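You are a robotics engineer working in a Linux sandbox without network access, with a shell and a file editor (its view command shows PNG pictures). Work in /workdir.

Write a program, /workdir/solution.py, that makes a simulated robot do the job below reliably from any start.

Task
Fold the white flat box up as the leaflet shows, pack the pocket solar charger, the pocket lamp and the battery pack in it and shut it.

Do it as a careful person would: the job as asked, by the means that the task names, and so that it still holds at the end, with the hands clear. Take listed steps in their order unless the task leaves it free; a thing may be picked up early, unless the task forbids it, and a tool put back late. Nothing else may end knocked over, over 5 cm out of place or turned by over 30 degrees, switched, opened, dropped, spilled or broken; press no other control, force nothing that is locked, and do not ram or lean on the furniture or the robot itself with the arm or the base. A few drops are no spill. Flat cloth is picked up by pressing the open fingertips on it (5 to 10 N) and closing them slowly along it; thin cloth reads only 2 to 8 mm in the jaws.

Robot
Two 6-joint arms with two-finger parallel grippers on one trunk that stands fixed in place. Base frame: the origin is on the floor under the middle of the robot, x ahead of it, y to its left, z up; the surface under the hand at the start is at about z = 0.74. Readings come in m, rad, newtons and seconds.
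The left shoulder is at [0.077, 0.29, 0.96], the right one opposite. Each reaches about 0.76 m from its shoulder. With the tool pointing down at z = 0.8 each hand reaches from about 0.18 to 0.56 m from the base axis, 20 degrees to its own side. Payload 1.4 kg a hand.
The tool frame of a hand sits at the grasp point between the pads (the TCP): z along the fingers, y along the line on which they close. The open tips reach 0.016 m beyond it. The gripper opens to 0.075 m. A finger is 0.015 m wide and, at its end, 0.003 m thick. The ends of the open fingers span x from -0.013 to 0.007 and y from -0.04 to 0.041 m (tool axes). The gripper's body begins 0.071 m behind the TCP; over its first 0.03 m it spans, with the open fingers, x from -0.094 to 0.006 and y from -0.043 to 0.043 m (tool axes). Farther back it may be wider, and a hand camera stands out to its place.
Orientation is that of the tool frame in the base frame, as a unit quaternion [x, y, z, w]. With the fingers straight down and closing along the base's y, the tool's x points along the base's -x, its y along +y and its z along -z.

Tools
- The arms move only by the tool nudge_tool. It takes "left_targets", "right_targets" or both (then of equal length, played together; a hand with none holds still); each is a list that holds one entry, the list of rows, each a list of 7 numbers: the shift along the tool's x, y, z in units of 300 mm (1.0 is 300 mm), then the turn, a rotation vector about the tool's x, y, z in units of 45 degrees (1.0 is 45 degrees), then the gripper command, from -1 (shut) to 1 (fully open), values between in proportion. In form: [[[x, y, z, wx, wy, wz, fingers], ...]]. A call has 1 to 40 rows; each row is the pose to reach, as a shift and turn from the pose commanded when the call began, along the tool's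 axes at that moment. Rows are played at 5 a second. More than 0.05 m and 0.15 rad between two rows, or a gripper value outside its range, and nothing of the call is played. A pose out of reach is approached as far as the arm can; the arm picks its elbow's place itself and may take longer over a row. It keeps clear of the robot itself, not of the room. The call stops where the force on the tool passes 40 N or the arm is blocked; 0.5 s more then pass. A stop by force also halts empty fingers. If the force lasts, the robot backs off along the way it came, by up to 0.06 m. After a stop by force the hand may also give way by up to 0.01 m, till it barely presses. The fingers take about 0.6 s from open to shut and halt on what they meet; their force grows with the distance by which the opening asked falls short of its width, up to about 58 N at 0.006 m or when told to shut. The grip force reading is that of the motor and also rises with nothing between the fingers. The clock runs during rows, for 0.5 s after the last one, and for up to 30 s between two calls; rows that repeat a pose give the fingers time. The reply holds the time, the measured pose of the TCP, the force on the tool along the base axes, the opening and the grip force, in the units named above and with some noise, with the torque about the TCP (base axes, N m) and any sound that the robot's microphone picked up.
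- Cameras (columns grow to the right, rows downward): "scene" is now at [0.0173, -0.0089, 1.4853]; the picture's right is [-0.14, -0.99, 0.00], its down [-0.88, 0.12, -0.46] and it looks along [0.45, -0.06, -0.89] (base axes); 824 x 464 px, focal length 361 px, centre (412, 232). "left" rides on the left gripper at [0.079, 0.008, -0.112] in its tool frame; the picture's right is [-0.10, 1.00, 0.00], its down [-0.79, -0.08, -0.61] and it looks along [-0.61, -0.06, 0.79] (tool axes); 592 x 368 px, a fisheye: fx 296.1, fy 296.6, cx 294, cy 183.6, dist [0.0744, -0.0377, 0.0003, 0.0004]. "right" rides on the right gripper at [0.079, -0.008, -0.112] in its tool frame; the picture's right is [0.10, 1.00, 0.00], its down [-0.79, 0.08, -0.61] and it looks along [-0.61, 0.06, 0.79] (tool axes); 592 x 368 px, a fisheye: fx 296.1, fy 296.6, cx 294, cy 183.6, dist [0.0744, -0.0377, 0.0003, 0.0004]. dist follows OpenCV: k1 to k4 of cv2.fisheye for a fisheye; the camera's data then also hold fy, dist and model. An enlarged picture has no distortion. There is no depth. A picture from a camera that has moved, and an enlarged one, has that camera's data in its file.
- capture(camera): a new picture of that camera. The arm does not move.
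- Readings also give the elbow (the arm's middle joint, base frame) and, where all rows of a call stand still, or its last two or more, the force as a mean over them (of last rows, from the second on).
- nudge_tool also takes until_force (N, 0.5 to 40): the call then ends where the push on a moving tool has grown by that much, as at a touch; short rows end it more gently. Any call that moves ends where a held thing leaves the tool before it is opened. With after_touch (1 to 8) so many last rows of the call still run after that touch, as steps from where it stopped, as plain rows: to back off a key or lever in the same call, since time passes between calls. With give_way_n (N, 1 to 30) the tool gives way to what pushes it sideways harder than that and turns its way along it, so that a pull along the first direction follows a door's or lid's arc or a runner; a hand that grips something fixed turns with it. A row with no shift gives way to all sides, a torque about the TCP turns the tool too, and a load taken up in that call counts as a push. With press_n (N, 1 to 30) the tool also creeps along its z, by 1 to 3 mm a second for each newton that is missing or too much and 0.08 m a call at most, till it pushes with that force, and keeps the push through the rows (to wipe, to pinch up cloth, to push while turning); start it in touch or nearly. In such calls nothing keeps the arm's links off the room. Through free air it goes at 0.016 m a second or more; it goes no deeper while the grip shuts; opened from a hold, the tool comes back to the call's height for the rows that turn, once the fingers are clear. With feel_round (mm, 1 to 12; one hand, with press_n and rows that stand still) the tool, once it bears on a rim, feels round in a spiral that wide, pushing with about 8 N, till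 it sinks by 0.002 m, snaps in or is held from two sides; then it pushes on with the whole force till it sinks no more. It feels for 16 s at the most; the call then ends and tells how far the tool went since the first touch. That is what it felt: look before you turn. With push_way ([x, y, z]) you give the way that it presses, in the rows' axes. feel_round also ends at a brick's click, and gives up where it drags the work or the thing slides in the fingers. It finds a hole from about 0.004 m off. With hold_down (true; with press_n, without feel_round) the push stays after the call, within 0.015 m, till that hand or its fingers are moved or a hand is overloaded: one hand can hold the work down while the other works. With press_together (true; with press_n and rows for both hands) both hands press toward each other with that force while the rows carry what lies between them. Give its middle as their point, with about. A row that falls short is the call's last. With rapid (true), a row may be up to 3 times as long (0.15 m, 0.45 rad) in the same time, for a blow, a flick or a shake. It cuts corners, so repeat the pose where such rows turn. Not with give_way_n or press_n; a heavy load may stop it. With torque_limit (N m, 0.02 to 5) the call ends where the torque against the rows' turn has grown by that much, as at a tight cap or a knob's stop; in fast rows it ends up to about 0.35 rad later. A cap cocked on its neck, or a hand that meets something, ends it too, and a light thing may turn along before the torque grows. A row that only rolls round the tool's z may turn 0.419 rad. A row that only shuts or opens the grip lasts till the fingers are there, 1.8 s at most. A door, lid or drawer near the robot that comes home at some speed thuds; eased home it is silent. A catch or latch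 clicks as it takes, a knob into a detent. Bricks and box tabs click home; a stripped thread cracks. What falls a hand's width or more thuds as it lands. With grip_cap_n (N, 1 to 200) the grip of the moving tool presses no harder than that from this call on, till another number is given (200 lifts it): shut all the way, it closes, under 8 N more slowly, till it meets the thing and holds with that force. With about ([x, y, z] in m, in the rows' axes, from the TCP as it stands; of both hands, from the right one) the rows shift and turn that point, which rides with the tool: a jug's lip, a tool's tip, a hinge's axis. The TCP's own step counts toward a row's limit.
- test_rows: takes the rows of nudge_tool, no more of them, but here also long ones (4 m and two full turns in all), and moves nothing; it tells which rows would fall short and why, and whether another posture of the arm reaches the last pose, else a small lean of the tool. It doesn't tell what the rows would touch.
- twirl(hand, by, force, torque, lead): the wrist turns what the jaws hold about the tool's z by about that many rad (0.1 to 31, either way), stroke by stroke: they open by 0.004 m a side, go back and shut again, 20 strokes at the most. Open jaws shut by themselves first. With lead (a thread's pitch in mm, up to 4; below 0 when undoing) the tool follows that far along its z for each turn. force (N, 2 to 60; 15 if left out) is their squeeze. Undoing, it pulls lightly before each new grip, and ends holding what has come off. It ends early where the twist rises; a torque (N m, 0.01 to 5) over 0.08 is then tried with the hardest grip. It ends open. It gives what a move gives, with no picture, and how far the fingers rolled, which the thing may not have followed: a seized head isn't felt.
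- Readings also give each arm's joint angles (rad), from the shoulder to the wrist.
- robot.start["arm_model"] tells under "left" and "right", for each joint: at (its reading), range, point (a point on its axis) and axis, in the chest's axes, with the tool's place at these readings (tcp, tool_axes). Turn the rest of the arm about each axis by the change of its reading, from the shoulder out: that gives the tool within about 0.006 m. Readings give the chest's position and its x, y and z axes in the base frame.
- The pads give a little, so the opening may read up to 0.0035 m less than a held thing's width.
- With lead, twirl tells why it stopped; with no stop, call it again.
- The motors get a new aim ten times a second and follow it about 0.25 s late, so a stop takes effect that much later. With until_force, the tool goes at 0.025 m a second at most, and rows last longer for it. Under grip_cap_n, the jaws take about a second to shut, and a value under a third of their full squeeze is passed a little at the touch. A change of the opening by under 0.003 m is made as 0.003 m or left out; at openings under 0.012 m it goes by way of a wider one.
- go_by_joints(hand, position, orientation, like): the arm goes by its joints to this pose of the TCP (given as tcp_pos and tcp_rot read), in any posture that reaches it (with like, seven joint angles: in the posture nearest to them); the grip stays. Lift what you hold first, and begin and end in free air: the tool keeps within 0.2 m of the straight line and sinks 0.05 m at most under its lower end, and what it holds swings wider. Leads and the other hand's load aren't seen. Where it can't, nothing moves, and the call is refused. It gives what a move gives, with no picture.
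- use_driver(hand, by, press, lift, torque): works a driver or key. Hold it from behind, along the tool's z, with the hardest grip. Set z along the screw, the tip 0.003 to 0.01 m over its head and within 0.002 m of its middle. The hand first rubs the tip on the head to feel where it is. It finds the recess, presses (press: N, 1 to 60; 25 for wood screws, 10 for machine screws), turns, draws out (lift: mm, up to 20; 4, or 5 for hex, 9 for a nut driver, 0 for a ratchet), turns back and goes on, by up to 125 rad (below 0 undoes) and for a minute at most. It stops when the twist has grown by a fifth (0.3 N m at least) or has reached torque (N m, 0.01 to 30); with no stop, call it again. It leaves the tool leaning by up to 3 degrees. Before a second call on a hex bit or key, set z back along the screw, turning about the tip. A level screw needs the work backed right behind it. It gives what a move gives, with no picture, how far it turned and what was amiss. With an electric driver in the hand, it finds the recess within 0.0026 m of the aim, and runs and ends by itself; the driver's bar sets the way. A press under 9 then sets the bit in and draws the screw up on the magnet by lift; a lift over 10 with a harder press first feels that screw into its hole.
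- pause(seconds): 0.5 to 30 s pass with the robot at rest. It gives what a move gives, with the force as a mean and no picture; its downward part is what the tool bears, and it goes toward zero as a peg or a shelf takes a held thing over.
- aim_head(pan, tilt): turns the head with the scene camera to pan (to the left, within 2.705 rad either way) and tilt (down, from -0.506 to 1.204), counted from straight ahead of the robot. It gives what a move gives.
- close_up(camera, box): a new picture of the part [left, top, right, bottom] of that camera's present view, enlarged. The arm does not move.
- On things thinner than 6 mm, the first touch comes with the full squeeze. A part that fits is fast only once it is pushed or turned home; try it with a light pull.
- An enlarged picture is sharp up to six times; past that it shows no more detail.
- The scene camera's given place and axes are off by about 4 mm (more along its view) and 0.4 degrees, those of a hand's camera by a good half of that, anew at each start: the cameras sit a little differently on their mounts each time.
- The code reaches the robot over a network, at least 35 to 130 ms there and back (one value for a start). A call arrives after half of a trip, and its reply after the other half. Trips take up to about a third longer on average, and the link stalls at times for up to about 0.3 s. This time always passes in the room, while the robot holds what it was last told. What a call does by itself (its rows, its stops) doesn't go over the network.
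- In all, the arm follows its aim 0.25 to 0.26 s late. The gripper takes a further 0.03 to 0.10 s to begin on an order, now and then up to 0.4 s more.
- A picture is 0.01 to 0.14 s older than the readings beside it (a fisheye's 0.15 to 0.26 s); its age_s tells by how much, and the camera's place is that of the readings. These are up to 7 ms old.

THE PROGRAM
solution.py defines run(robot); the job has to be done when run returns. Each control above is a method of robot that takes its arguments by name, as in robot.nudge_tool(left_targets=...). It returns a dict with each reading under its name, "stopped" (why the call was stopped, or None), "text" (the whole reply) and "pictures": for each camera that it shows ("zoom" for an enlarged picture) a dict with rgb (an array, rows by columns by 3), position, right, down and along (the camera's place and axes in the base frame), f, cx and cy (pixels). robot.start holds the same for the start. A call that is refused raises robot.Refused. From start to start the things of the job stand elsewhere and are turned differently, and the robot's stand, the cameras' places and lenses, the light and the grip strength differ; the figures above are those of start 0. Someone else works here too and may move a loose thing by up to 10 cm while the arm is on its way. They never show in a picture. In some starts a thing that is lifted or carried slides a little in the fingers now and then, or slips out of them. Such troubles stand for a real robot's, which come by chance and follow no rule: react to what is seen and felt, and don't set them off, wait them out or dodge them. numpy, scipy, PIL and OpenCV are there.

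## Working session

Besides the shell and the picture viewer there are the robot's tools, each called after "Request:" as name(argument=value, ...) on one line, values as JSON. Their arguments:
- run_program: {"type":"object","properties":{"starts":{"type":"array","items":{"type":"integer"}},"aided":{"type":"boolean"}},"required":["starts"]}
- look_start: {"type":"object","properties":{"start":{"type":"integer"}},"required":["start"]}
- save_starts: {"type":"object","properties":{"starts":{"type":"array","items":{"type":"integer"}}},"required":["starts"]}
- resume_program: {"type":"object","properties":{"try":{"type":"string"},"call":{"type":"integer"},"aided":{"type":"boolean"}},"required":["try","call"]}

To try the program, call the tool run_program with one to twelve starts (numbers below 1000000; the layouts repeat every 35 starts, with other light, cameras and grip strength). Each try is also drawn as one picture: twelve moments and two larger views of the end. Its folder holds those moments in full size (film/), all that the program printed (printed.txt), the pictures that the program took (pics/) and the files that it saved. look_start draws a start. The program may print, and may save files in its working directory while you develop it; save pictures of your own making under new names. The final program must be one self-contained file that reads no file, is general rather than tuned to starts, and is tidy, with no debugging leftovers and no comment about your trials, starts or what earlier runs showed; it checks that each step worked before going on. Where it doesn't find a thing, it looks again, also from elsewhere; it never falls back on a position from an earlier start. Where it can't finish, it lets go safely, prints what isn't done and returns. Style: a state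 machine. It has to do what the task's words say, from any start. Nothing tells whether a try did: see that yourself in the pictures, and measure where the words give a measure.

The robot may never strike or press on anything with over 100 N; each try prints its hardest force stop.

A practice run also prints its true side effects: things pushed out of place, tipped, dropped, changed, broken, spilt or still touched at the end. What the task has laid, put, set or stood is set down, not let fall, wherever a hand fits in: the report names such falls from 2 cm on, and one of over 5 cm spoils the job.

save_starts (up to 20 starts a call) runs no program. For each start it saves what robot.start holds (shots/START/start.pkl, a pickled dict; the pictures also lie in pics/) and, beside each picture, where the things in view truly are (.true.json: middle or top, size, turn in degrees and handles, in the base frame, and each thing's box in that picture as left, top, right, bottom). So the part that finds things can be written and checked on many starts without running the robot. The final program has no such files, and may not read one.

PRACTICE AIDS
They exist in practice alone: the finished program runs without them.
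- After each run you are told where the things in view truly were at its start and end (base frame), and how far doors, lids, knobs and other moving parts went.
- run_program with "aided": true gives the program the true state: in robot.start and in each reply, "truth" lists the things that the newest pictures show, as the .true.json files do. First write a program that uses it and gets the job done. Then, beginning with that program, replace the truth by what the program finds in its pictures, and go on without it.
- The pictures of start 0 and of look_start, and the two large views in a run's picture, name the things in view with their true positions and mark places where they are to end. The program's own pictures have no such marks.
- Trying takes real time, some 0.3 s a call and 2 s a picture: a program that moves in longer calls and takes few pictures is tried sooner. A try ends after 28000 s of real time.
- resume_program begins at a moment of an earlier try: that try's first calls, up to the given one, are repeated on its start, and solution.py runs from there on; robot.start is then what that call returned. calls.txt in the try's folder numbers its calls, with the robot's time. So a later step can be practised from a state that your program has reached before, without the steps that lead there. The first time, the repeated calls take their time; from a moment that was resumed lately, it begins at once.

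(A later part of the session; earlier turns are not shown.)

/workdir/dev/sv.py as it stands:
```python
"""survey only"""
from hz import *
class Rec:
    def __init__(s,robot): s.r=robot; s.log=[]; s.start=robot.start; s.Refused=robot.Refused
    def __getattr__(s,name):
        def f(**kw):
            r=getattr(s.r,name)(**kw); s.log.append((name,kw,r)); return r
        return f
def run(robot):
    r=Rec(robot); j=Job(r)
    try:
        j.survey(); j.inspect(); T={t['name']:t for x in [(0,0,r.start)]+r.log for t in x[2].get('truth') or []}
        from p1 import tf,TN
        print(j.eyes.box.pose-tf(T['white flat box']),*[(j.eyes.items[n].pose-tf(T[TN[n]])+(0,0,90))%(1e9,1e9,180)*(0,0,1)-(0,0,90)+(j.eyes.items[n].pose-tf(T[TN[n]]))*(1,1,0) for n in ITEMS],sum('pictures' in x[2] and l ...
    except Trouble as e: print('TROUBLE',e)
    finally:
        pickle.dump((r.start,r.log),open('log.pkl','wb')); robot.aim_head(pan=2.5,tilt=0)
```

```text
start 127: the program ran to its end; ended at 18 s after 12 calls; force stops 0; side effects: pk leaflet is still touched; pk leaflet does not stay where it was left; picture: runs/144_start127/film.png
truly, at the start (base frame, m): white flat box middle [0.235, -0.312, 0.741], turned -135.0 degrees; pocket solar charger middle [0.291, -0.014, 0.748], turned -126.0 degrees; white flat box inside top [0.236, -0.313, 0.743], turned -135.0 degrees; pocket lamp middle [0.368, -0.118, 0.749], turned 148.0 degrees; battery pack middle [0.444, -0.228, 0.749], turned 156.0 degrees; white flat box left front ear middle [0.262, -0.17, 0.741], turned to -0.0 degrees (shut 90.0, open 0.0); white flat box back wall middle [0.291, -0.368, 0.741], turned to -0.0 degrees (shut 90.0, open 0.0); white flat box lid middle [0.343, -0.421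, 0.741], turned to -0.0 degrees (shut 90.0, open 0.0); white flat box left side middle [0.32, -0.228, 0.741], turned to 0.0 degrees (shut 90.0, open 0.0); white flat box left back ear middle [0.375, -0.284, 0.741], turned to 0.0 degrees (shut 90.0, open 0.0); white flat box left lid wing middle [0.421, -0.347, 0.741], turned to 0.0 degrees (shut 90.0, open 0.0); white flat box inner wall middle [0.143, -0.219, 0.741], turned to -0.0 degrees (shut 90.0, open 0.0); white flat box wall top middle [0.161, -0.237, 0.741], turned to -0.0 degrees (shut 90.0, open 0.0); white flat box front wall middle [0.179, -0.256, 0.741], turned to -0.0 degrees (shut 90.0, open 0.0); white flat box lid flap middle [0.392, -0.47, 0.741], turned to 0.0 degrees (shut 90.0, open 0.0); white flat box right back ear middle [0.206, -0.452, 0.741], turned to 0.0 degrees (shut 90.0, open 0.0)
truly, at the end (base frame, m): white flat box middle [0.235, -0.312, 0.741], turned -135.0 degrees; pocket solar charger middle [0.291, -0.014, 0.748], turned -126.0 degrees; white flat box inside top [0.236, -0.313, 0.743], turned -135.0 degrees; pocket lamp middle [0.368, -0.118, 0.749], turned 148.0 degrees; battery pack middle [0.444, -0.228, 0.749], turned 156.0 degrees; white flat box right lid wing middle [0.268, -0.499, 0.741], turned to 0.0 degrees (shut 90.0, open 0.0); white flat box right back ear middle [0.206, -0.452, 0.741], turned to 0.0 degrees (shut 90.0, open 0.0); white flat box lid middle [0.343, -0.421, 0.741], turned to -0.0 degrees (shut 90.0, open 0.0); white flat box back wall middle [0.291, -0.368, 0.741], turned to -0.0 degrees (shut 90.0, open 0.0); white flat box right side middle [0.15, -0.396, 0.741], turned to 0.0 degrees (shut 90.0, open 0.0); white flat box lid flap middle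 [0.392, -0.47, 0.741], turned to 0.0 degrees (shut 90.0, open 0.0); box leaflet middle [0.072, -0.665, 0.897], turned -131.0 degrees; white flat box left lid wing middle [0.421, -0.347, 0.741], turned to 0.0 degrees (shut 90.0, open 0.0); white flat box front wall middle [0.179, -0.256, 0.741], turned to -0.0 degrees (shut 90.0, open 0.0); white flat box left back ear middle [0.375, -0.284, 0.741], turned to 0.0 degrees (shut 90.0, open 0.0); white flat box wall top middle [0.161, -0.237, 0.741], turned to -0.0 degrees (shut 90.0, open 0.0)
truly, parts that move: white flat box left front ear turns from 90 (shut) to 0 (open) degrees: -0 at the start, -0 to -0 on the way, -0 at the end; white flat box back wall turns from 90 (shut) to 0 (open) degrees: -0 at the start, -0 to -0 on the way, -0 at the end; white flat box lid turns from 90 (shut) to 0 (open) degrees: -0 at the start, -0 to -0 on the way, -0 at the end; white flat box left side turns from 90 (shut) to 0 (open) degrees: 0 at the start, 0 to 0 on the way, 0 at the end; white flat box left back ear turns from 90 (shut) to 0 (open) degrees: 0 at the start, 0 to 0 on the way, 0 at the end; white flat box left lid wing turns from 90 (shut) to 0 (open) degrees: 0 at the start, 0 to 0 on the way, 0 at the end; white flat box inner wall turns from 90 (shut) to 0 (open) degrees: -0 at the start, -0 to -0 on the way, -0 at the end; white flat box wall top turns from 90 (shut) to 0 (open) degrees: -0 at the start, -0 to -0 on the way, -0 at the end
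[ 2.5  2.5 -0.7] [ 4.1  1.4 -1.8] [ 3.6  1.  -0.6] [3.3 0.  0.8] 7

start 128: the program ran to its end; ended at 17 s after 12 calls; force stops 0; side effects: none; picture: runs/144_start128/film.png
truly, at the start (base frame, m): white flat box middle [0.397, -0.078, 0.741], turned -98.0 degrees; pocket solar charger middle [0.32, 0.171, 0.748], turned 85.0 degrees; white flat box inside top [0.399, -0.078, 0.743], turned -98.0 degrees; pocket lamp middle [0.661, 0.019, 0.749], turned 32.0 degrees; battery pack middle [0.431, 0.154, 0.749], turned -40.0 degrees; white flat box right front ear middle [0.299, -0.184, 0.741], turned to -0.0 degrees (shut 90.0, open 0.0); white flat box left front ear middle [0.333, 0.051, 0.741], turned to -0.0 degrees (shut 90.0, open 0.0); white flat box right side middle [0.38, -0.196, 0.741], turned to 0.0 degrees (shut 90.0, open 0.0); white flat box front wall middle [0.319, -0.067, 0.741], turned to -0.0 degrees (shut 90.0, open 0.0); white flat box wall top middle [0.293, -0.063, 0.741], turned to -0.0 degrees (shut 90.0, open 0.0); white flat box inner wall middle [0.268, -0.059, 0.741], turned to -0.0 degrees (shut 90.0, open 0.0); white flat box left side middle [0.414, 0.04, 0.741], turned to 0.0 degrees (shut 90.0, open 0.0); white flat box right back ear middle [0.458, -0.207, 0.741], turned to 0.0 degrees (shut 90.0, open 0.0); white flat box left back ear middle [0.492, 0.028, 0.741], turned to 0.0 degrees (shut 90.0, open 0.0); white flat box back wall middle [0.475, -0.089, 0.741], turned to -0.0 degrees (shut 90.0, open 0.0); white flat box right lid wing middle [0.536, -0.208, 0.741], turned to 0.0 degrees (shut 90.0, open 0.0)
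truly, at the end (base frame, m): white flat box middle [0.397, -0.078, 0.741], turned -98.0 degrees; pocket solar charger middle [0.32, 0.171, 0.748], turned 85.0 degrees; white flat box inside top [0.399, -0.078, 0.743], turned -98.0 degrees; pocket lamp middle [0.661, 0.019, 0.749], turned 32.0 degrees; battery pack middle [0.431, 0.154, 0.749], turned -40.0 degrees; white flat box right front ear middle [0.299, -0.184, 0.741], turned to -0.0 degrees (shut 90.0, open 0.0); white flat box right side middle [0.38, -0.196, 0.741], turned to 0.0 degrees (shut 90.0, open 0.0); white flat box right back ear middle [0.458, -0.207, 0.741], turned to 0.0 degrees (shut 90.0, open 0.0); white plug middle [0.447, -0.747, 0.746], turned 0.0 degrees; white flat box right lid wing middle [0.536, -0.208, 0.741], turned to 0.0 degrees (shut 90.0, open 0.0); box leaflet middle [0.68, -0.453, 0.873], turned -92.0 degrees; white flat box front wall middle [0.319, -0.067, 0.741], turned to -0.0 degrees (shut 90.0, open 0.0); white flat box wall top middle [0.293, -0.063, 0.741], turned to -0.0 degrees (shut 90.0, open 0.0); white flat box inner wall middle [0.268, -0.059, 0.741], turned to -0.0 degrees (shut 90.0, open 0.0)
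truly, parts that move: white flat box right front ear turns from 90 (shut) to 0 (open) degrees: -0 at the start, -0 to -0 on the way, -0 at the end; white flat box left front ear turns from 90 (shut) to 0 (open) degrees: -0 at the start, -0 to -0 on the way, -0 at the end; white flat box right side turns from 90 (shut) to 0 (open) degrees: 0 at the start, 0 to 0 on the way, 0 at the end; white flat box front wall turns from 90 (shut) to 0 (open) degrees: -0 at the start, -0 to -0 on the way, -0 at the end; white flat box wall top turns from 90 (shut) to 0 (open) degrees: -0 at the start, -0 to -0 on the way, -0 at the end; white flat box inner wall turns from 90 (shut) to 0 (open) degrees: -0 at the start, -0 to -0 on the way, -0 at the end; white flat box left side turns from 90 (shut) to 0 (open) degrees: 0 at the start, 0 to 0 on the way, 0 at the end; white flat box right back ear turns from 90 (shut) to 0 (open) degrees: 0 at the start, 0 to 0 on the way, 0 at the end
[-0.5  1.  -0.7] [ 1.8  1.1 -0.7] [-0.9 -1.4 -1.6] [ 1.8  0.4 -0.7] 7
```

```bash
cd /workdir; wc -l parts/*.py; ls dev; cat dev/sim.py; cat solution.py
```

```text
   370 parts/10_base.py
    80 parts/15_box.py
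   317 parts/20_skills.py
   108 parts/25_play.py
   202 parts/28_view.py
    74 parts/29_room.py
   310 parts/30_plan.py
   311 parts/40_see.py
   311 parts/50_job.py
  2083 total
__pycache__
bot1.py
bot2.py
build.py
c1.py
cal1.py
cal2.py
cal3.py
chk.py
ck
coll.py
core.py
dj.py
dv.py
e1.py
e10.py
e11.py
e12.py
e13.py
e14.py
e15.py
e16.py
e17.py
e18.py
e19.py
e2.py
e20.py
e21.py
e22.py
e23.py
e24.py
e25.py
e26.py
e27.py
e28.py
e29.py
e3.py
e30.py
e31.py
e32.py
e33.py
e34.py
e35.py
e36.py
e37.py
e38.py
e39.py
e4.py
e40.py
e41.py
e42.py
e43.py
e44.py
e45.py
e46.py
e47.py
e48.py
e49.py
e5.py
e50.py
e51.py
e52.py
e53.py
e54.py
e55.py
e56.py
e57.py
e58.py
e59.py
e6.py
e60.py
e61.py
e62.py
e7.py
e8.py
e9.py
ed.py
fr.py
fric.py
full.py
g1.py
geo.py
h1.py
h2.py
hb.py
hz.py
ik.py
kin0.py
ld.py
lib0.py
lk.py
m2.py
m3.py
m4.py
m5.py
m6.py
maps.py
model0.py
mont.py
off.py
p1.py
p2.py
p3.py
plan1.py
plan2.py
pr1.py
qerr.py
rays.py
rays2.py
reach.py
rect.py
sim.py
sk.py
stiff.py
survey.py
sv.py
t0.py
t1.py
trace.txt
"""offline run of the job on a recorded survey, with perfect execution"""
from hz import *
import glob,time,re
class Replay:
    class Refused(Exception): pass
    def __init__(s,f): s.start,s.log=pickle.load(open(f,'rb')); s.i=0
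    def __getattr__(s,name):
        def f(**kw):
            if name=='close_up':
                L=[(sum(abs(a-b) for a,b in zip(k['box'],kw['box'])),i) for i,(n,k,r) in enumerate(s.log) if n==name and i>=s.i-2]; return s.log[min(L)[1]][2]
            while s.log[s.i][0]!=name: s.i+=1
            s.i+=1; return s.log[s.i-1][2]
        return f
def logs():
    L={}
    for f in sorted(glob.glob('/workdir/runs/112*/log.pkl')+glob.glob('/workdir/runs/12[5-9]*/log.pkl')): L.setdefault(int(re.search(r'start(\d+)',f).group(1))%35,f)
    return dict(sorted(L.items()))
def surveyed(f):
    j=Job(Replay(f)); j.survey(); return j
def dryify(j,out):
    H,E=j.hands,j.eyes; H.rows=0; H.worst={}
    def move(ways,step=45):
        path={}
        for h,w in ways.items():
            if not w: continue
            a=H.arms[h]; cmds,st=a.plan(w,step); a.aim,a.q,a.heading=st; a.told=cmds[-1][:2]; a.gap=a.width=cmds[-1][2]
            a.read_p,a.read_R=a.chain(a.q)[:2]; a.read_q=a.q; path[h]=cmds
        n=max(map(len,path.values())); S={}; H.rows+=n+3
        for h,a in H.arms.items():
            c=path.get(h) or [(*a.told,0)]; c=c+c[-1:]*(n-len(c)); R=np.array([x[1] for x in c]); p=np.array([x[0] for x in c])+R@TIP
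            q,m,co=a.posture(p,R); S[h]=a.balls(p,R,40,co); x=(E.room.distance(S[h][:,:17])-Arm.RADII[:17]).min()
            if h in path and x<0: out.append('!room%s%.0f'%(h[0],x))
        d=apart(S['left'],S['right']).min()
        if d<0: out.append('!arms%.0f'%d)
    def settle(h): H.rows+=7
    def wait(t): H.rows+=5*t
    def play(beats,w,check=None):
        H.clicked=True; Hands.play(H,[Beat(*b.ways,b.step,b.settle,b.wait,None,np.inf,b.leave,b.clicked) for b in beats],w)
        for b in beats:
            if b.jaws and b.jaws[0]>20: H.arms[w].width=b.jaws[0]+3
    def move2(ways,step=45):
        w={h:a.width for h,a in H.arms.items()}; g={h:a.gap for h,a in H.arms.items()}; move(ways,step)
        for h,a in H.arms.items():
            if a.gap==g[h]: a.width=w[h]
    H.move,H.settle,H.wait,H.play=move2,settle,wait,play
    def find_box(guesses,free): E.angles=guesses[0]
    E.find_box=find_box; E.spot=lambda *a:[]; E.confirm_box=lambda:None; E.confirm_item=lambda n,c:E.items[n]
    j.uncalibrated=[]
def simulate(f,verbose=False,noise=0):
    j=surveyed(f); out=[]; dryify(j,out); state=j.choose; t0=time.time(); j.trace=[]; rng=np.random.default_rng(noise)
    try:
        while state:
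            name=state.__name__; box=j.eyes.box; items=dict(j.eyes.items)
            if name=='haul': out.append('H%s(%.0f,%.0f,%.0f)'%(j.task.worker[0],*j.path[-1]))
            if name=='shift': out.append('S%s%d:%s(%.0f,%.0f)'%(j.task.worker[0],j.task.grip.slant(),j.item[0],*j.target.pose[:2]))
            if name in('fold','pack'): out.append('%s%.0f'%(''.join(w[0] for w in j.step.name.split()[-2:] if w!='the'),j.planner.ease(j.task,box.pose)[0]))
            if name in('haul','shift','fold','pack'): j.trace.append((out[-1],box,dict(j.eyes.angles),items))
            state=state()
            if name in('haul','fold'):
                if noise: j.eyes.box_lies_at(Frame(*(j.eyes.box.pose+rng.normal(0,(3,3,1.2)))))
        ok=all(s.done(j.eyes) for st in j.stages for s in st)
    except Trouble as e: out.append('TROUBLE in %s: %s'%(state.__name__,e)); ok=False
    j.trace.append(('end',j.eyes.box,j.eyes.angles,dict(j.eyes.items)))
    return j,'%s %.0fs cpu%.0f %s'%('ok' if ok else 'FAIL',j.hands.rows/5,time.time()-t0,' '.join(out))
def base(j):
    v=j.eyes.view(j.eyes.wide); R=j.eyes.room; im=sample(v.rgb,v.pixels(PLAN)).copy(); h=(R.space==0).sum(-1)*20
    im[R.taken]=im[R.taken]*0.4+np.stack([150+0*h,h*0.5,0*h],-1)[R.taken]; im[abs(R.inside)<6]=(0,255,0); return im
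def film(j,name,k=2):
    b=base(j); ims=[]
    for tag,box,angles,items in j.trace:
        im=cv2.resize(b//2,None,fx=k,fy=k)
        for o in outlines(angles).values(): cv2.polylines(im,[np.int32(cells(box.outer(o))*k)],True,(255,255,255))
        for n,f in items.items(): paint_hull(im,cells(f.outer(block(ITEMS[n].size)))*k,tuple(255*c for c in ITEMS[n].colour))
        im=im[50*k:190*k,60*k:280*k][::-1,::-1].copy(); cv2.putText(im,tag,(2,14),0,0.5,(0,255,255)); ims.append(im)
    while len(ims)%4: ims.append(ims[0]*0)
    cv2.imwrite(name,np.vstack([np.hstack(ims[i:i+4]) for i in range(0,len(ims),4)])[:,:,::-1])
def one(a):
    j,txt=simulate(logs()[a[0]],noise=a[1]); film(j,'/workdir/pics/plan%d.png'%a[0]); return '%d %s'%(a[0],txt)
if __name__=='__main__':
    from multiprocessing import Pool
    noise=int(os.environ.get('N',0)); cv2.setNumThreads(1)
    with Pool(2) as p:
        for t in p.imap(one,[(k,noise) for k in (list(map(int,sys.argv[1:])) or logs())]): print(t,flush=True)
import sys; sys.path.insert(0,'/workdir/dev')
from sv import *
```

```bash
cd /workdir; cat parts/50_job.py
```

```text
# ---------------------------------------------------------------------------------------------------- the steps

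class Fold:
    """A step of the leaflet: the angles that it should leave, the least that will do, and what else it may leave."""

    item = None

    def __init__(self, name, result, least, skills, state=lambda angles: None, mishaps=()):
        self.name, self.result, self.least, self.state, self.mishaps = name, result, least, state, mishaps
        self.variants = functools.lru_cache(None)(lambda state: tasks_of(skills(state)))
        self.tries = 0

    def done(self, eyes):
        return all(eyes.angles[panel] >= angle for panel, angle in self.least.items())

    def tasks(self, planner):
        return self.variants(self.state(planner.eyes.angles))

    def outcomes(self, angles):
        return [{**angles, **change} for change in (self.result, {}, *self.mishaps)]


class Lock(Fold):
    """A fold that is only done once its tabs have clicked."""

    def done(self, eyes):
        return super().done(eyes) and eyes.hands.clicked


class Pack:
    """The step of laying one thing in the tray."""

    def __init__(self, item):
        self.name, self.item, self.tries = "pack the " + item, item, 0
        self.slot = Frame(4, ITEMS[item].slot, 0)
        self.lays = [Task(within(self.slot, lift.grip.take), lift.worker, lift.grip) for lift in lifts(item)]

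    def done(self, eyes):
        return eyes.in_tray(eyes.items[self.item])

    def take_for(self, lay, takes):
        """The easiest grip with the same hand at the same slant."""
        alike = [(ease, take) for ease, take in takes
                 if take.worker == lay.worker and take.grip.slant() == lay.grip.slant()]
        return max(alike, key=lambda rated: rated[0])[1] if alike else None

    def tasks(self, planner):
        takes = planner.takes(self.item, lifts(self.item))
        return [lay for lay in self.lays if self.take_for(lay, takes)] or self.lays


def side_step(side):
    wall = SIDES[side] + " side"

    def skills(flat):
        return [on_side(side, fold_side(heading, tilt, holder, flat))
                for heading, holder in ((0, 0), (0, -90), (180, 90), (180, 180)) for tilt in (12, 24, 36)]

    return Fold("fold up the " + wall, {wall: 82}, {wall: 71}, skills, lambda angles: angles[wall] < 14, [{wall: 25}])


def ears_step(side):
    ears = {-1: SIDES[side] + " front ear", 1: SIDES[side] + " back ear"}

    def skills(starts):
        return [on_side(side, fold_ears(grip_on_side(1, wall_grip(u, -97, tool(heading, 28), CARD)), dict(starts), tilt))
                for u, heading in ((25, 0), (-25, 180)) for tilt in (10, 18, 26)]

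    def starts(angles):
        return tuple((end, round(angles[ear], -1)) for end, ear in ears.items() if angles[ear] < 74)

    return Fold("turn in the %s ears" % SIDES[side], dict.fromkeys(ears.values(), 88), dict.fromkeys(ears.values(), 74),
                skills, starts, [{ears[-1]: 88}])


def front_step():
    def skills(state):
        return [on_side(side, roll_front(*state, wall_grip(20, -97, tool(0, 28), CARD), tilt, tool(*press)))
                for side in SIDES for tilt in (-5, 8, 20) for press in ((-90, 5), (90, 5), (-90, 14))]

    def state(angles):
        wall, bend = angles["front wall"], angles["wall top"] + angles["inner wall"]
        return (0, 0) if wall + bend < 18 else (4 * round(wall / 4), 6 * round(bend / 6))

    def front(*angles):
        return dict(zip(("front wall", "wall top", "inner wall"), angles))

    locked = {**front(89, 88, 91), **{name + part: 89 for name in SIDES.values() for part in (" side", " front ear")}}
    return Lock("roll the front wall over and lock it", locked, front(80, 45, 45), skills, state,
                [front(*angles) for angles in ((51, 51, 62), (45, 0, 0), (52, 50, 12), (89, 6, 136), (20, 5, 35))])


def wing_step(side):
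    def skills(_):
        return [on_side(side, fold_edge(wall_grip(-53, -60, tool(*holder), DOUBLE_WALL), Frame(165, -92, 0), 102, *worker))
                for holder in itertools.product((90, -90), (5, 28)) for worker in itertools.product((0, 180), (5, 20, 35))]

    wing = SIDES[side] + " wing"
    return Fold("bend up the " + wing, {wing: 55}, {wing: 40}, skills)


def flap_step():
    def skills(_):
        return [fold_edge(wall_grip(-53, v, tool(*holder), DOUBLE_WALL), Frame(204.6, 0, 90), 140, *worker)
                for v in (-60, 60) for holder in itertools.product((90, -90), (5, 28))
                for worker in itertools.product((0, 180), (5, 20, 35))]

    return Fold("bend up the flap", {"flap": 78}, {"flap": 62}, skills)


def lid_step():
    def skills(state):
        return [on_side(side, shut_lid(*state, *slants))
                for side in SIDES for slants in itertools.product((20, 28, 35), (-8, 0), (42, 48))]

    def state(angles):
        if angles["back wall"] < 14:
            return "open", 2 * round(angles["flap"] / 2) if angles["flap"] > 60 else 78
        return "half raised" if angles["back wall"] < 55 else "raised" if angles["lid"] < 52 else "wings in", 78

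    def lid(back, top, wings, flap):
        return {"back wall": back, "lid": top, "left wing": wings, "right wing": wings, "flap": flap}

    return Fold("shut the lid", lid(90, 90, 87, 90), {"back wall": 80, "lid": 81}, skills, state,
                [lid(83, 66, 87, 70), lid(73, 31, 50, 76), lid(60, 10, 55, 76), lid(25, 0, 55, 78)])


def make_stages():
    """The leaflet's order. The steps within a stage may come in any order."""
    return [[side_step(side) for side in SIDES], [ears_step(side) for side in SIDES], [front_step()],
            [wing_step(side) for side in SIDES] + [flap_step()], [Pack(item) for item in ITEMS], [lid_step()]]


# ---------------------------------------------------------------------------------------------------- the job

class Job:
    """The state machine. Each state does one thing and returns the next state."""

    MOST_TRIES, MOST_TROUBLES, MOST_MOVES = 5, 20, 55
    CARRY = 84

    def __init__(self, robot):
        self.hands = Hands(robot)
        self.eyes, self.planner, self.stages = Eyes(self.hands), None, make_stages()
        self.calibrations = {h: Calibration(arm, robot.start["pictures"][h]) for h, arm in self.hands.arms.items()}
        self.first_look = robot.start["pictures"]["scene"], self.hands.figures()
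        self.uncalibrated = list(HANDS)
        self.step = self.task = self.path = self.item = self.target = None
        self.expected, self.troubles, self.moves = None, 0, 0

    def run(self):
        state = self.survey
        while state:
            try:
                state = state()
            except Trouble as trouble:
                print("While in '%s': %s." % (state.__name__, trouble))
                self.troubles += 1
                if self.task:
                    self.task.failures += 1
                state = None if state == self.give_up else self.recover
        undone = [step.name for stage in self.stages for step in stage if not (self.planner and step.done(self.eyes))]
        print("Not done: %s." % "; ".join(undone) if undone else "The box is folded, packed and shut.")

    def survey(self):
        hands, eyes = self.hands, self.eyes
        hands.park("left")
        hands.go("right", hands.arms["right"].aside())
        eyes.find_blank()
        eyes.find_items(list(ITEMS))
        sights = [eyes.sight(eyes.capture(eyes.GAZES[0])), eyes.sight(*self.first_look)]
        hands.park()
        hands.room = eyes.room = Room([eyes.sight(eyes.capture(eyes.GAZES[0])), *sights], eyes.loose())
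        self.planner = Planner(hands.arms, eyes)
        return self.calibrate

    def calibrate(self):
        """One hand looks at the flat blank from many sides, to learn where its readings are wrong."""
        hands, hand, box = self.hands, self.uncalibrated[0], self.eyes.box
        calibration = self.calibrations[hand]
        calibration.forget()
        for way in calibration.poses(box, hands.room, hands.arms[OTHER[hand]].figure()):
            hands.go(hand, way)
            hands.move({hand: [Way(), Way()]})
            calibration.add(hands.call("capture", camera=hand)["pictures"][hand], box)
        following = self.inspect()
        if abs(self.eyes.box.outer(RIM) - box.outer(RIM)).max() > 8:
            raise Trouble("the box has moved")
        if len(calibration.sightings) < 5:
            raise Trouble("the %s hand saw too little of the box" % hand)
        self.uncalibrated.pop(0)
        return following if self.uncalibrated else self.choose

    def inspect(self):
        """Draw the hands back, and see how the box is folded and where everything lies."""
        eyes, self.task = self.eyes, None
        self.hands.park()
        guesses, free = self.expected or ([eyes.angles], [])
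        sight = eyes.find_box(guesses, free)
        self.expected = None
        if eyes.angles["back wall"] < 14:
            missing = eyes.spot(sight, ITEMS, 0.8)
            if missing:
                eyes.find_items(missing)
                self.hands.park()
        return self.calibrate if self.uncalibrated else self.choose

    def choose(self):
        """Take the next step where the box lies. Else haul the box first, and before either move things out of the way."""
        eyes, planner = self.eyes, self.planner
        while len(self.stages) > 2 and all(step.done(eyes) for step in self.stages[0]):
            self.stages.pop(0)
        stages = [steps for steps in ([step for step in stage if not step.done(eyes)] for stage in self.stages) if steps]
        self.moves += 1
        if not stages:
            return None
        if self.moves > self.MOST_MOVES or any(step.tries >= self.MOST_TRIES for step in stages[0]):
            return self.give_up
        doable = [step for step in stages[0] if not step.item or planner.takes(step.item, lifts(step.item))]
        for name in planner.far_things() + ([] if doable else [step.item for step in stages[0]]):
            if self.plan_shift(name, [], []):
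                return self.shift
        options = [(step, task) for step in doable for task in [planner.pick(step.tasks(planner), eyes.box)] if task]
        if options:
            self.step, task = min(options, key=lambda option: len(planner.touched(option[1], eyes.box)))
            legs, tasks = [], [task] + [task for _, task in options]
        else:
            stages[0] = doable or stages[0]
            legs, tasks = planner.hauls([[step.tasks(planner) for step in stage] for stage in stages])
        for name in planner.in_the_way(legs, tasks):
            if name not in planner.stuck:
                return self.shift if self.plan_shift(name, legs, tasks) else self.choose
        if legs:
            self.task, self.path = legs[0]
            return self.haul
        self.task = tasks[0]
        self.step.tries += 1
        return self.pack if self.step.item else self.fold

    def plan_shift(self, name, legs, tasks):
        planner = self.planner
        found = name not in planner.stuck and planner.shift(name, planner.sweep(legs, tasks, self.eyes.box))
        if found:
            self.item, (self.task, self.target) = name, found
        return found

    def fold(self):
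        self.hands.clicked = False
        self.expected = self.step.outcomes(self.eyes.angles), list(self.step.least)
        self.hands.play(within(self.eyes.box, self.task.beats), self.task.worker, self.eyes.confirm_box)
        return self.inspect

    def haul(self):
        hands, eyes, hand, grip = self.hands, self.eyes, self.task.worker, self.task.grip
        hands.play(within(eyes.box, grip.take), hand, eyes.confirm_box)
        hands.move({hand: [Frame(*pose).ways([grip.carry])[0] for pose in fine_path(self.path)]})
        eyes.box_lies_at(Frame(*self.path[-1]))
        hands.play(within(eyes.box, grip.let), hand)
        self.planner.stuck.clear()
        return self.inspect

    def shift(self):
        self.carry(self.item, self.task, self.task.grip, self.target, lambda: None)
        self.planner.stuck.clear()
        return self.inspect

    def pack(self):
        step, box = self.step, self.eyes.box
        take = step.take_for(self.task, self.planner.takes(step.item, lifts(step.item)))
        slot = Frame(*box.outer(step.slot.origin)[:2], box.pose[2])
        self.carry(step.item, take, self.task.grip, slot, self.eyes.confirm_box)
        return self.inspect

    def carry(self, name, take, grip, target, check):
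        """Take a thing and, if the check passes, set it down at the target, with the grip as it is to be there."""
        hands, hand, (hover, seize) = self.hands, take.worker, take.grip.take
        hands.play(within(self.eyes.items[name], [hover]), hand)
        origin = self.eyes.confirm_item(name, self.calibrations[hand])
        hands.play(within(origin, [Beat(hover.ways[0][-1:]), seize]), hand)
        start, end = (way._replace(p=way.p * (1, 1, 0) + up(self.CARRY))
                      for way in origin.ways([take.grip.carry]) + target.ways([grip.carry]))
        try:
            hands.move({hand: [start]})
            hands.move({hand: hands.route(hand, end, self.CARRY)})
            hands.settle([hand])
            if hands.arms[hand].width < seize.jaws[0]:
                raise Trouble("the %s has slipped from the fingers" % name)
            check()
        except Trouble:
            if hands.arms[hand].width >= seize.jaws[0]:
                hands.move({hand: hands.route(hand, start, self.CARRY)})
                hands.play(within(origin, take.grip.let), hand)
            raise
        self.eyes.items[name] = target
        hands.play(within(target, grip.let), hand)

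    def recover(self):
        if self.troubles > self.MOST_TROUBLES:
            return self.give_up
        self.hands.let_go()
        return self.inspect if self.planner else self.survey

    def give_up(self):
        self.hands.let_go()
        self.hands.park()


def run(robot):
    Job(robot).run()
```

```bash
cd /workdir; cat parts/10_base.py parts/15_box.py
```

```text
"""Fold a flat mailer box, pack three things in it and shut it.

Lengths are in millimetres, angles in degrees and forces in newtons unless a name says otherwise. Places are in
the robot's base frame, with z counted from the table top. The box has its own frame: u runs from the middle of
its floor toward the lid, and v to the left of that.
"""
import copy
import functools
import itertools
import re
from collections import namedtuple

import cv2
import numpy as np
from scipy import ndimage, optimize, sparse
from scipy.sparse.csgraph import dijkstra
from scipy.spatial import KDTree
from scipy.spatial.transform import Rotation

TABLE = np.array([0, 0, 740.0])
HANDS = ("left", "right")
OTHER = {"left": "right", "right": "left"}


class Trouble(Exception):
    """A step did not go as planned."""


# ---------------------------------------------------------------------------------------------------- geometry

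def vec(*a):
    return np.array(a, float)


def unit(v):
    return np.asarray(v, float) / np.linalg.norm(v)


def turn(rotvec):
    return cv2.Rodrigues(np.asarray(rotvec, float))[0]


def turn_of(matrix):
    return Rotation.from_matrix(matrix).as_rotvec()


def rx(degrees):
    return turn([np.radians(degrees), 0, 0])


def ry(degrees):
    return turn([0, np.radians(degrees), 0])


def rz(degrees):
    return turn([0, 0, np.radians(degrees)])


def cosd(degrees):
    return np.cos(np.radians(degrees))


def sind(degrees):
    return np.sin(np.radians(degrees))


def wrap(degrees):
    return (degrees + 180) % 360 - 180


def up(height):
    return vec(0, 0, height)


MIRROR = np.diag([1.0, -1.0, 1.0])
TIP = up(16)


def tool(heading, tilt=0, lean=0):
    """A hand that points down with its camera toward heading, tipped that way by tilt and toward -y by lean."""
    return rx(lean) @ rz(heading) @ ry(tilt) @ rx(180)


Way = namedtuple("Way", "p R gap force", defaults=(None, None, None, (0, 0, 0)))
Way.__doc__ = "Fingertip place, hand orientation, opening and push. None keeps the former value."


def follow(last, way):
    return Way(*(old if new is None else np.asarray(new, float) for old, new in zip(last, way)))


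class Frame:
    """A place on the table with a heading. With side = 1 its y axis is mirrored."""

    def __init__(self, x, y, yaw, side=-1):
        self.pose = vec(x, y, yaw)
        self.origin = vec(x, y, 0)
        self.flip = MIRROR if side > 0 else np.eye(3)
        self.axes = rz(yaw) @ self.flip

    def outer(self, p):
        return self.origin + np.asarray(p, float) @ self.axes.T

    def inner(self, p):
        return (p - self.origin) @ self.axes

    def ways(self, ways):
        return [Way(None if w.p is None else self.outer(w.p), None if w.R is None else self.axes @ w.R @ self.flip,
                    w.gap, self.axes @ vec(*w.force)) for w in ways]


def spins(poses):
    """The rotation matrices of many poses (x, y, yaw)."""
    return Rotation.from_rotvec(np.radians(poses[:, 2:]) * up(1)).as_matrix()


def placed(poses, points):
    """The points of a frame, for many poses of that frame."""
    return np.asarray(points, float) @ spins(poses).transpose(0, 2, 1) + (poses * (1, 1, 0))[:, None]


# ---------------------------------------------------------------------------------------------------- the arms

class Arm:
    """One arm: its kinematics, the errors of its readings, what it was last told and what it last read."""

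    JOINTS = [0, 1, 3, 4, 5, 6]
    STIFFNESS = vec(80, 80, 80, 10, 10, 10) * 1000
    FRICTION = vec(3.5, 5, 3, 3.5, 4, 3.5) / 1000

    def __init__(self, name, start):
        model = start["arm_model"][name]
        chest = np.array(start["chest position"]) * 1000 - TABLE
        self.name, self.side = name, 1 if name == "left" else -1
        self.home = np.array(model["at"])[self.JOINTS]
        self.points = np.array(model["point"])[self.JOINTS] * 1000 + chest
        self.axes = np.array([unit(a) for a in np.array(model["axis"])[self.JOINTS]])
        self.limits = np.array(model["range"])[self.JOINTS]
        self.tcp = np.array(model["tcp"]) * 1000 + chest
        u, _, v = np.linalg.svd(np.array(model["tool_axes"]).T)
        self.tool = u @ v
        self.errors = np.zeros(18)
        self.read(start)
        self.gap, self.parked = self.width, False
        self.told = (self.read_p, self.read_R)
        self.restart()

    def read(self, reply):
        self.read_p = np.array(reply[self.name + "_tcp_pos"]) * 1000 - TABLE
        self.read_R = Rotation.from_quat(reply[self.name + "_tcp_rot"]).as_matrix()
        self.read_q = np.array(reply[self.name + "_joint angles"])[self.JOINTS]
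        self.push = -np.array(reply[self.name + "_ft_force"])
        self.width = reply[self.name + "_grip_width"] * 1000

    def restart(self):
        """Aim at where the hand is, without any push."""
        self.q = self.joints()
        self.heading = np.zeros(6)
        self.aim = Way(*self.true_tip(self.q), self.gap, np.zeros(3))

    def anchor(self):
        """Commands are relative and drift: in free air, take up what the readings differ from the plan."""
        p, R = self.chain(self.q)[:2]
        self.told = (self.told[0] + 0.8 * (self.read_p - p), turn(0.8 * turn_of(self.read_R @ R.T)) @ self.told[1])

    def chain(self, q):
        R, t, points, axes = np.eye(3), np.zeros(3), [], []
        for point, axis, angle in zip(self.points, self.axes, q - self.home):
            points.append(R @ point + t)
            axes.append(R @ axis)
            step = turn(axis * angle)
            t, R = t + R @ (point - step @ point), R @ step
        return R @ self.tcp + t, R @ self.tool, np.array(points), np.array(axes)

    def inverse(self, p, R, q, offset=0):
        for _ in range(40):
            at, facing, points, axes = self.chain(q + offset)
            miss = np.r_[p - at, 200 * turn_of(R @ facing.T)]
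            if np.linalg.norm(miss) < 0.02:
                break
            J = np.r_[np.cross(axes, at - points).T, 200 * axes.T]
            step = np.linalg.solve(J.T @ J + 10 * np.eye(6), J.T @ miss)
            q = np.clip(q + step * min(1, 0.4 / abs(step).max()), *self.limits.T)
        return q, np.linalg.norm(miss)

    def joints(self):
        return self.inverse(self.read_p, self.read_R, self.read_q)[0]

    def true_tip(self, q, errors=None):
        """Errors: six joint offsets, shift and turn of the arm's foot, shift and turn of its camera."""
        e = self.errors if errors is None else errors
        p, R = self.chain(q + e[:6])[:2]
        mount, foot = turn(e[9:12]), self.points[0]
        return foot + e[6:9] + mount @ (p + R @ TIP - foot), mount @ R

    def tip(self):
        return self.true_tip(self.joints())

    def solve(self, p, R, q):
        e = self.errors
        mount, foot = turn(e[9:12]), self.points[0]
        return self.inverse(foot + mount.T @ (p - R @ TIP - e[6:9] - foot), mount.T @ R, q, e[:6])

    def plan(self, ways, step):
        """Commands that lead the fingertip through the ways, allowing for the joints' softness and friction."""
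        commands, last, q, heading = [], self.aim, self.q, self.heading
        for way in ways:
            way = follow(last, way)
            spin = turn_of(last.R.T @ way.R)
            n = int(np.ceil(max(np.linalg.norm(way.p - last.p) / step, np.linalg.norm(spin) / 0.135,
                                np.linalg.norm(way.force - last.force) / 5, 1) - 1e-9))
            for share in np.arange(1, n + 1) / n:
                p, force = last.p + share * (way.p - last.p), last.force + share * (way.force - last.force)
                before = q
                q, miss = self.solve(p, last.R @ turn(spin * share), q)
                if miss > (6 if share == 1 else 30):
                    raise Trouble("the %s hand cannot reach %s" % (self.name, p.round()))
                heading = np.clip(heading + (q - before) / self.FRICTION, -1, 1)
                at, R, points, axes = self.chain(q)
                lead = np.cross(axes, at + R @ TIP - points) @ force / self.STIFFNESS + heading * self.FRICTION
                commands.append((*self.chain(np.clip(q + lead, *self.limits.T))[:2], float(way.gap)))
            last = way
        return commands, (last, q, heading)

    def rows(self, commands):
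        p, R = self.told
        return [[*map(float, R.T @ (q - p) / 300), *map(float, turn_of(R.T @ S) / (np.pi / 4)),
                 float(np.clip(gap / 37.5 - 1, -1, 1))] for q, S, gap in commands]

    def posture(self, p, R):
        """For many fingertip poses: the joints, the degrees left to their nearest limit, and the arm's corners."""
        upper, fore, foot = 264, 252.3, self.points[0] + self.errors[6:9]
        wrist = p - R @ vec(44, 0, 182.3)
        swing = np.arctan2(wrist[..., 1] - foot[1], wrist[..., 0] - foot[0])
        out = np.stack([np.cos(swing), np.sin(swing), 0 * swing], -1)
        across = np.cross(up(1), out)
        pitch = np.arctan2((R[..., 2] * out).sum(-1), R[..., 2, 2]) % (2 * np.pi)
        link = out * np.sin(pitch)[..., None] + up(1) * np.cos(pitch)[..., None]
        pivot = np.cross(across, link)
        knuckle, shoulder = wrist - 74 * link, foot + 20 * out + up(40.9)
        span = knuckle - shoulder
        bend = np.arccos(np.clip(((span ** 2).sum(-1) - upper ** 2 - fore ** 2) / (2 * upper * fore), -1, 1))
        lift = (np.arctan2((span * out).sum(-1), span[..., 2])
                - np.arctan2(fore * np.sin(bend), upper + fore * np.cos(bend)))
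        yaw = np.arccos(np.clip(-self.side * (R[..., 2] * across).sum(-1), -1, 1))
        roll = self.side * np.arctan2((R[..., 1] * pivot).sum(-1), (R[..., 0] * pivot).sum(-1))
        q = np.stack([-self.side * swing, lift, bend + 0.2405, pitch - lift - bend - 0.2405, yaw, roll], -1)
        q = q - self.errors[:6]
        room = np.minimum(np.minimum(q - self.limits[:, 0], self.limits[:, 1] - q).min(-1),
                          np.minimum((bend - 0.35) / 2, lift + 0.45))
        elbow = shoulder + upper * (out * np.sin(lift)[..., None] + up(1) * np.cos(lift)[..., None])
        return q, np.degrees(room), (shoulder, elbow, knuckle, wrist, pivot)

    RADII = vec(9, 9, 15, 15, 3, 3, 3, 3, 38, 38, 33, 17, 10, 34, 34, 42, 36, 40, 45, 60, 50, 50, 55)
    FINGERS, HAND, BELOW_ELBOW = 4, 13, 17

    @staticmethod
    def hand(p, R, gap):
        """The middles of the balls that stand for the hand."""
        balls = vec((-3, gap / 2, -6), (-3, -gap / 2, -6), (-10, gap / 2, -32), (-10, -gap / 2, -32),
                    *itertools.product((3, -91), (-40, 40), (-90,)),
                    (-25, 0, -85), (-70, 0, -85), (-44, 0, -130), (85, 0, -136), (30, 0, -136))
        return p[..., None, :] + balls @ np.swapaxes(R, -1, -2)

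    def balls(self, p, R, gap, corners):
        """The middles of the balls that stand for the hand and the arm."""
        shoulder, elbow, knuckle, wrist, pivot = corners
        arm = [wrist + 10 * pivot, wrist - 45 * pivot] + [knuckle + k * (elbow - knuckle) for k in (0, .25, .5, .75)]
        arm += [elbow + k * (shoulder - elbow) for k in (0, .3, .6, .9)]
        return np.concatenate([self.hand(p, R, gap), np.stack(arm, -2)], -2)

    def figure(self):
        """The balls as the arm stands now."""
        p, R = self.tip()
        return self.balls(p, R, self.width, self.posture(p, R)[2])

    def rest(self):
        """A pose beside the table's middle, out of the head camera's view of it."""
        return Way(self.points[0] * (1, 1, 0) + vec(190, 165 * self.side, 190), tool(180 + 40 * self.side), 60)

    def aside(self):
        """A pose that leaves the table's end in view too."""
        return Way(self.points[0] * (1, 1, 0) + vec(50, 270 * self.side, 270), tool(180 + 80 * self.side, 25), 60)


def apart(a, b):
    """The room between two arms, given by their balls."""
    distance = np.linalg.norm(a[..., :, None, :] - b[..., None, :, :], axis=-1)
    return (distance - Arm.RADII - Arm.RADII[:, None]).min((-1, -2))


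def between(a, b, share):
    return a[0] + share * (b[0] - a[0]), a[1] @ turn(share * turn_of(a[1].T @ b[1])), b[2]


def strides(a, b, longest):
    angle = np.linalg.norm(turn_of(a[1].T @ b[1]))
    return int(np.ceil(max(np.linalg.norm(b[0] - a[0]) / longest, angle * 330 / longest, 1)))


class Body:
    """Both arms behind one interface."""

    def __init__(self, robot):
        self.robot = robot
        self.arms = {h: Arm(h, robot.start) for h in HANDS}
        self.clicked = False

    def call(self, name, **arguments):
        try:
            reply = getattr(self.robot, name)(**arguments)
        except self.robot.Refused as refusal:
            raise Trouble("%s was refused: %s" % (name, refusal))
        if "left_tcp_pos" in reply:
            for arm in self.arms.values():
                arm.read(reply)
        self.clicked |= bool(re.search(r"heard.*click", reply["text"]))
        return reply

    def figures(self):
        return [arm.figure() for arm in self.arms.values()]

    def wait(self, seconds):
        self.call("pause", seconds=seconds)

    def settle(self, hands):
        for _ in range(2):
            for h in hands:
                self.arms[h].anchor()
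            self.move({h: [Way()] for h in hands})

    def move(self, ways, step=45):
        """Lead the fingertips through their ways together. A hand without ways keeps its pose and its push."""
        plans = {h: self.arms[h].plan(w, step) for h, w in ways.items() if w}
        count = max(len(commands) for commands, _ in plans.values())
        standing = {h: (*arm.told, arm.gap) for h, arm in self.arms.items()}
        todo = {h: plans[h][0] + plans[h][0][-1:] * (count - len(plans[h][0])) for h in plans}
        stops = 0
        while count:
            rows, origin = {h: [] for h in todo}, []
            last = {h: self.arms[h].told for h in todo}
            for i in range(count):
                n = min(max(strides(last[h], todo[h][i], 9 if stops and not i else 49) for h in todo), 40)
                far = max(np.linalg.norm(turn_of(self.arms[h].told[1].T @ todo[h][i][1])) for h in todo)
                if origin and (len(origin) + n > 40 or far > 2.9):
                    break
                for h in todo:
                    rows[h] += [between(last[h], todo[h][i], k / n) for k in range(1, n + 1)]
                    last[h] = todo[h][i]
                origin += [i] * n
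            reply = self.call("nudge_tool", **{h + "_targets": [self.arms[h].rows(rows[h])] for h in rows})
            done = origin[-1] + 1
            for h in rows:
                self.arms[h].told, self.arms[h].gap = last[h][:2], last[h][2]
            short = max(map(float, re.findall(r"short by (\d+\.\d+) m", reply["text"])), default=0)
            if reply["stopped"] or short > 0.012:
                why = reply["stopped"] or "a pose was out of reach"
                stops += 0.15 if "left the tool" in why else 1 if "force on the tool" in why else 2
                for h, arm in self.arms.items():
                    arm.told = (arm.read_p, arm.read_R)
                    todo.setdefault(h, [standing[h]] * count)
                if stops >= 2:
                    for arm in self.arms.values():
                        arm.restart()
                    raise Trouble(why)
                row = re.search(r"row (\d+)", why)
                done = origin[min(int(row.group(1)), len(origin)) - 1] if row else done - 1
            todo, count = {h: commands[done:] for h, commands in todo.items()}, count - done
        for h, (_, state) in plans.items():
            self.arms[h].aim, self.arms[h].q, self.arms[h].heading = state


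# ---------------------------------------------------------------------------------------------------- the box

Panel = namedtuple("Panel", "parent pivot axis outline")
SIDES = {-1: "right", 1: "left"}


def both_halves(half):
    return half + [(u, -v) for u, v in half[::-1]]


def make_panels():
    """The blank as it lies flat. Each panel turns up about its crease, and parents come before their children."""
    panels = {
        "floor": Panel(None, (0, 0), (0, 0), both_halves([(-56.5, 96.5), (56.5, 96.5)])),
        "front wall": Panel("floor", (-56.5, 0), (0, 1), both_halves([(-101.5, 97.8), (-61.5, 97.8), (-56.5, 96.5)])),
        "wall top": Panel("front wall", (-101.5, 0), (0, 1), both_halves([(-108.4, 93.2), (-101.5, 93.2)])),
        "inner wall": Panel("wall top", (-108.4, 0), (0, 1), both_halves(
            [(-150.3, 35.5), (-153.3, 37.8), (-153.3, 68.6), (-150.3, 71), (-150.3, 90.5), (-108.4, 93.2)])),
        "back wall": Panel("floor", (56.5, 0), (0, -1), both_halves([(56.5, 96.1), (101.5, 96.1)])),
        "lid": Panel("back wall", (101.5, 0), (0, -1), both_halves([(101.5, 92), (204.6, 92)])),
        "flap": Panel("lid", (204.6, 0), (0, -1), both_halves([(204.6, 87), (241.5, 75.2)]))}
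    for side, name in SIDES.items():
        def half(*outline):
            return [(u, side * v) for u, v in outline[::side]]

        wall = name + " side"
        panels[wall] = Panel("floor", (0, side * 96.5), (side, 0),
                             half((-53.5, 96.5), (-53.5, 141.5), (53.5, 141.5), (53.5, 96.5)))
        panels[name + " front ear"] = Panel(wall, (-53.2, 0), (0, 1), half(
            (-53.2, 100.2), (-110.8, 100.2), (-110.8, 129.5), (-91.5, 139.5), (-53.2, 139.5)))
        panels[name + " back ear"] = Panel(wall, (53.2, 0), (0, -1), half(
            (53.2, 139.5), (85.5, 139.5), (105, 129.5), (105, 100.2), (53.2, 100.2)))
        panels[name + " wing"] = Panel("lid", (0, side * 92), (side, 0), half(
            (108, 92), (109.5, 99), (113.8, 106), (122.5, 114.2), (133.2, 121.1), (148.2, 128.7), (183, 128.7), (197.5, 92)))
    return panels


PANELS = make_panels()
FLAT = dict.fromkeys(PANELS, 0.0)
SLOTS = [[(u, side * v) for u, v in ((-51.5, 34.8), (-46.8, 34.8), (-46.8, 71.4), (-51.5, 71.4))] for side in SIDES]
THICKNESS = 3.0


def hinges(angles):
    """For each panel, the turn and the shift that take it from the flat blank to its folded place."""
    moves = {None: (np.eye(3), np.zeros(3))}
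    for name, panel in PANELS.items():
        R, t = moves[panel.parent]
        step, pivot = turn(np.radians(angles[name]) * vec(*panel.axis, 0)), vec(*panel.pivot, THICKNESS / 2)
        moves[name] = R @ step, t + R @ (pivot - step @ pivot)
    return moves


def outlines(angles, height=THICKNESS / 2):
    """The corners of each panel in the box's frame. Height 0 is the card's outer face."""
    moves = hinges(angles)
    return {name: np.insert(np.array(panel.outline, float), 2, height, 1) @ moves[name][0].T + moves[name][1]
            for name, panel in PANELS.items()}


def footprint(angles):
    """Points all along the panels' outlines."""
    points = np.concatenate([np.linspace(a, b, int(np.linalg.norm(b - a) / 30) + 2)
                             for outline in outlines(angles).values() for a, b in zip(outline, np.roll(outline, -1, 0))])
    return points[np.unique(np.round(points / 12), axis=0, return_index=True)[1]]


Item = namedtuple("Item", "size colour strength slot")
ITEMS = {"solar charger": Item((70, 48, 16), (0, 1, 0), 0.07, -51),
         "lamp": Item((70, 34, 18), (1, 1, 0), 0.45, 5),
         "battery pack": Item((69, 38, 19), (0, 0, 1), 0.3, 56)}


def block(size, margin=0):
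    """Points around the foot and the top of a thing that lies on the table."""
    u, v = size[0] / 2 + margin, size[1] / 2 + margin
    outline = both_halves([(-u, 1), (-u, v - 3), (3 - u, v), (-u / 3, v), (u / 3, v), (u - 3, v), (u, v - 3), (u, 1)])
    return np.array([(*p, z) for p in outline for z in (2, size[2] - 1)])
```

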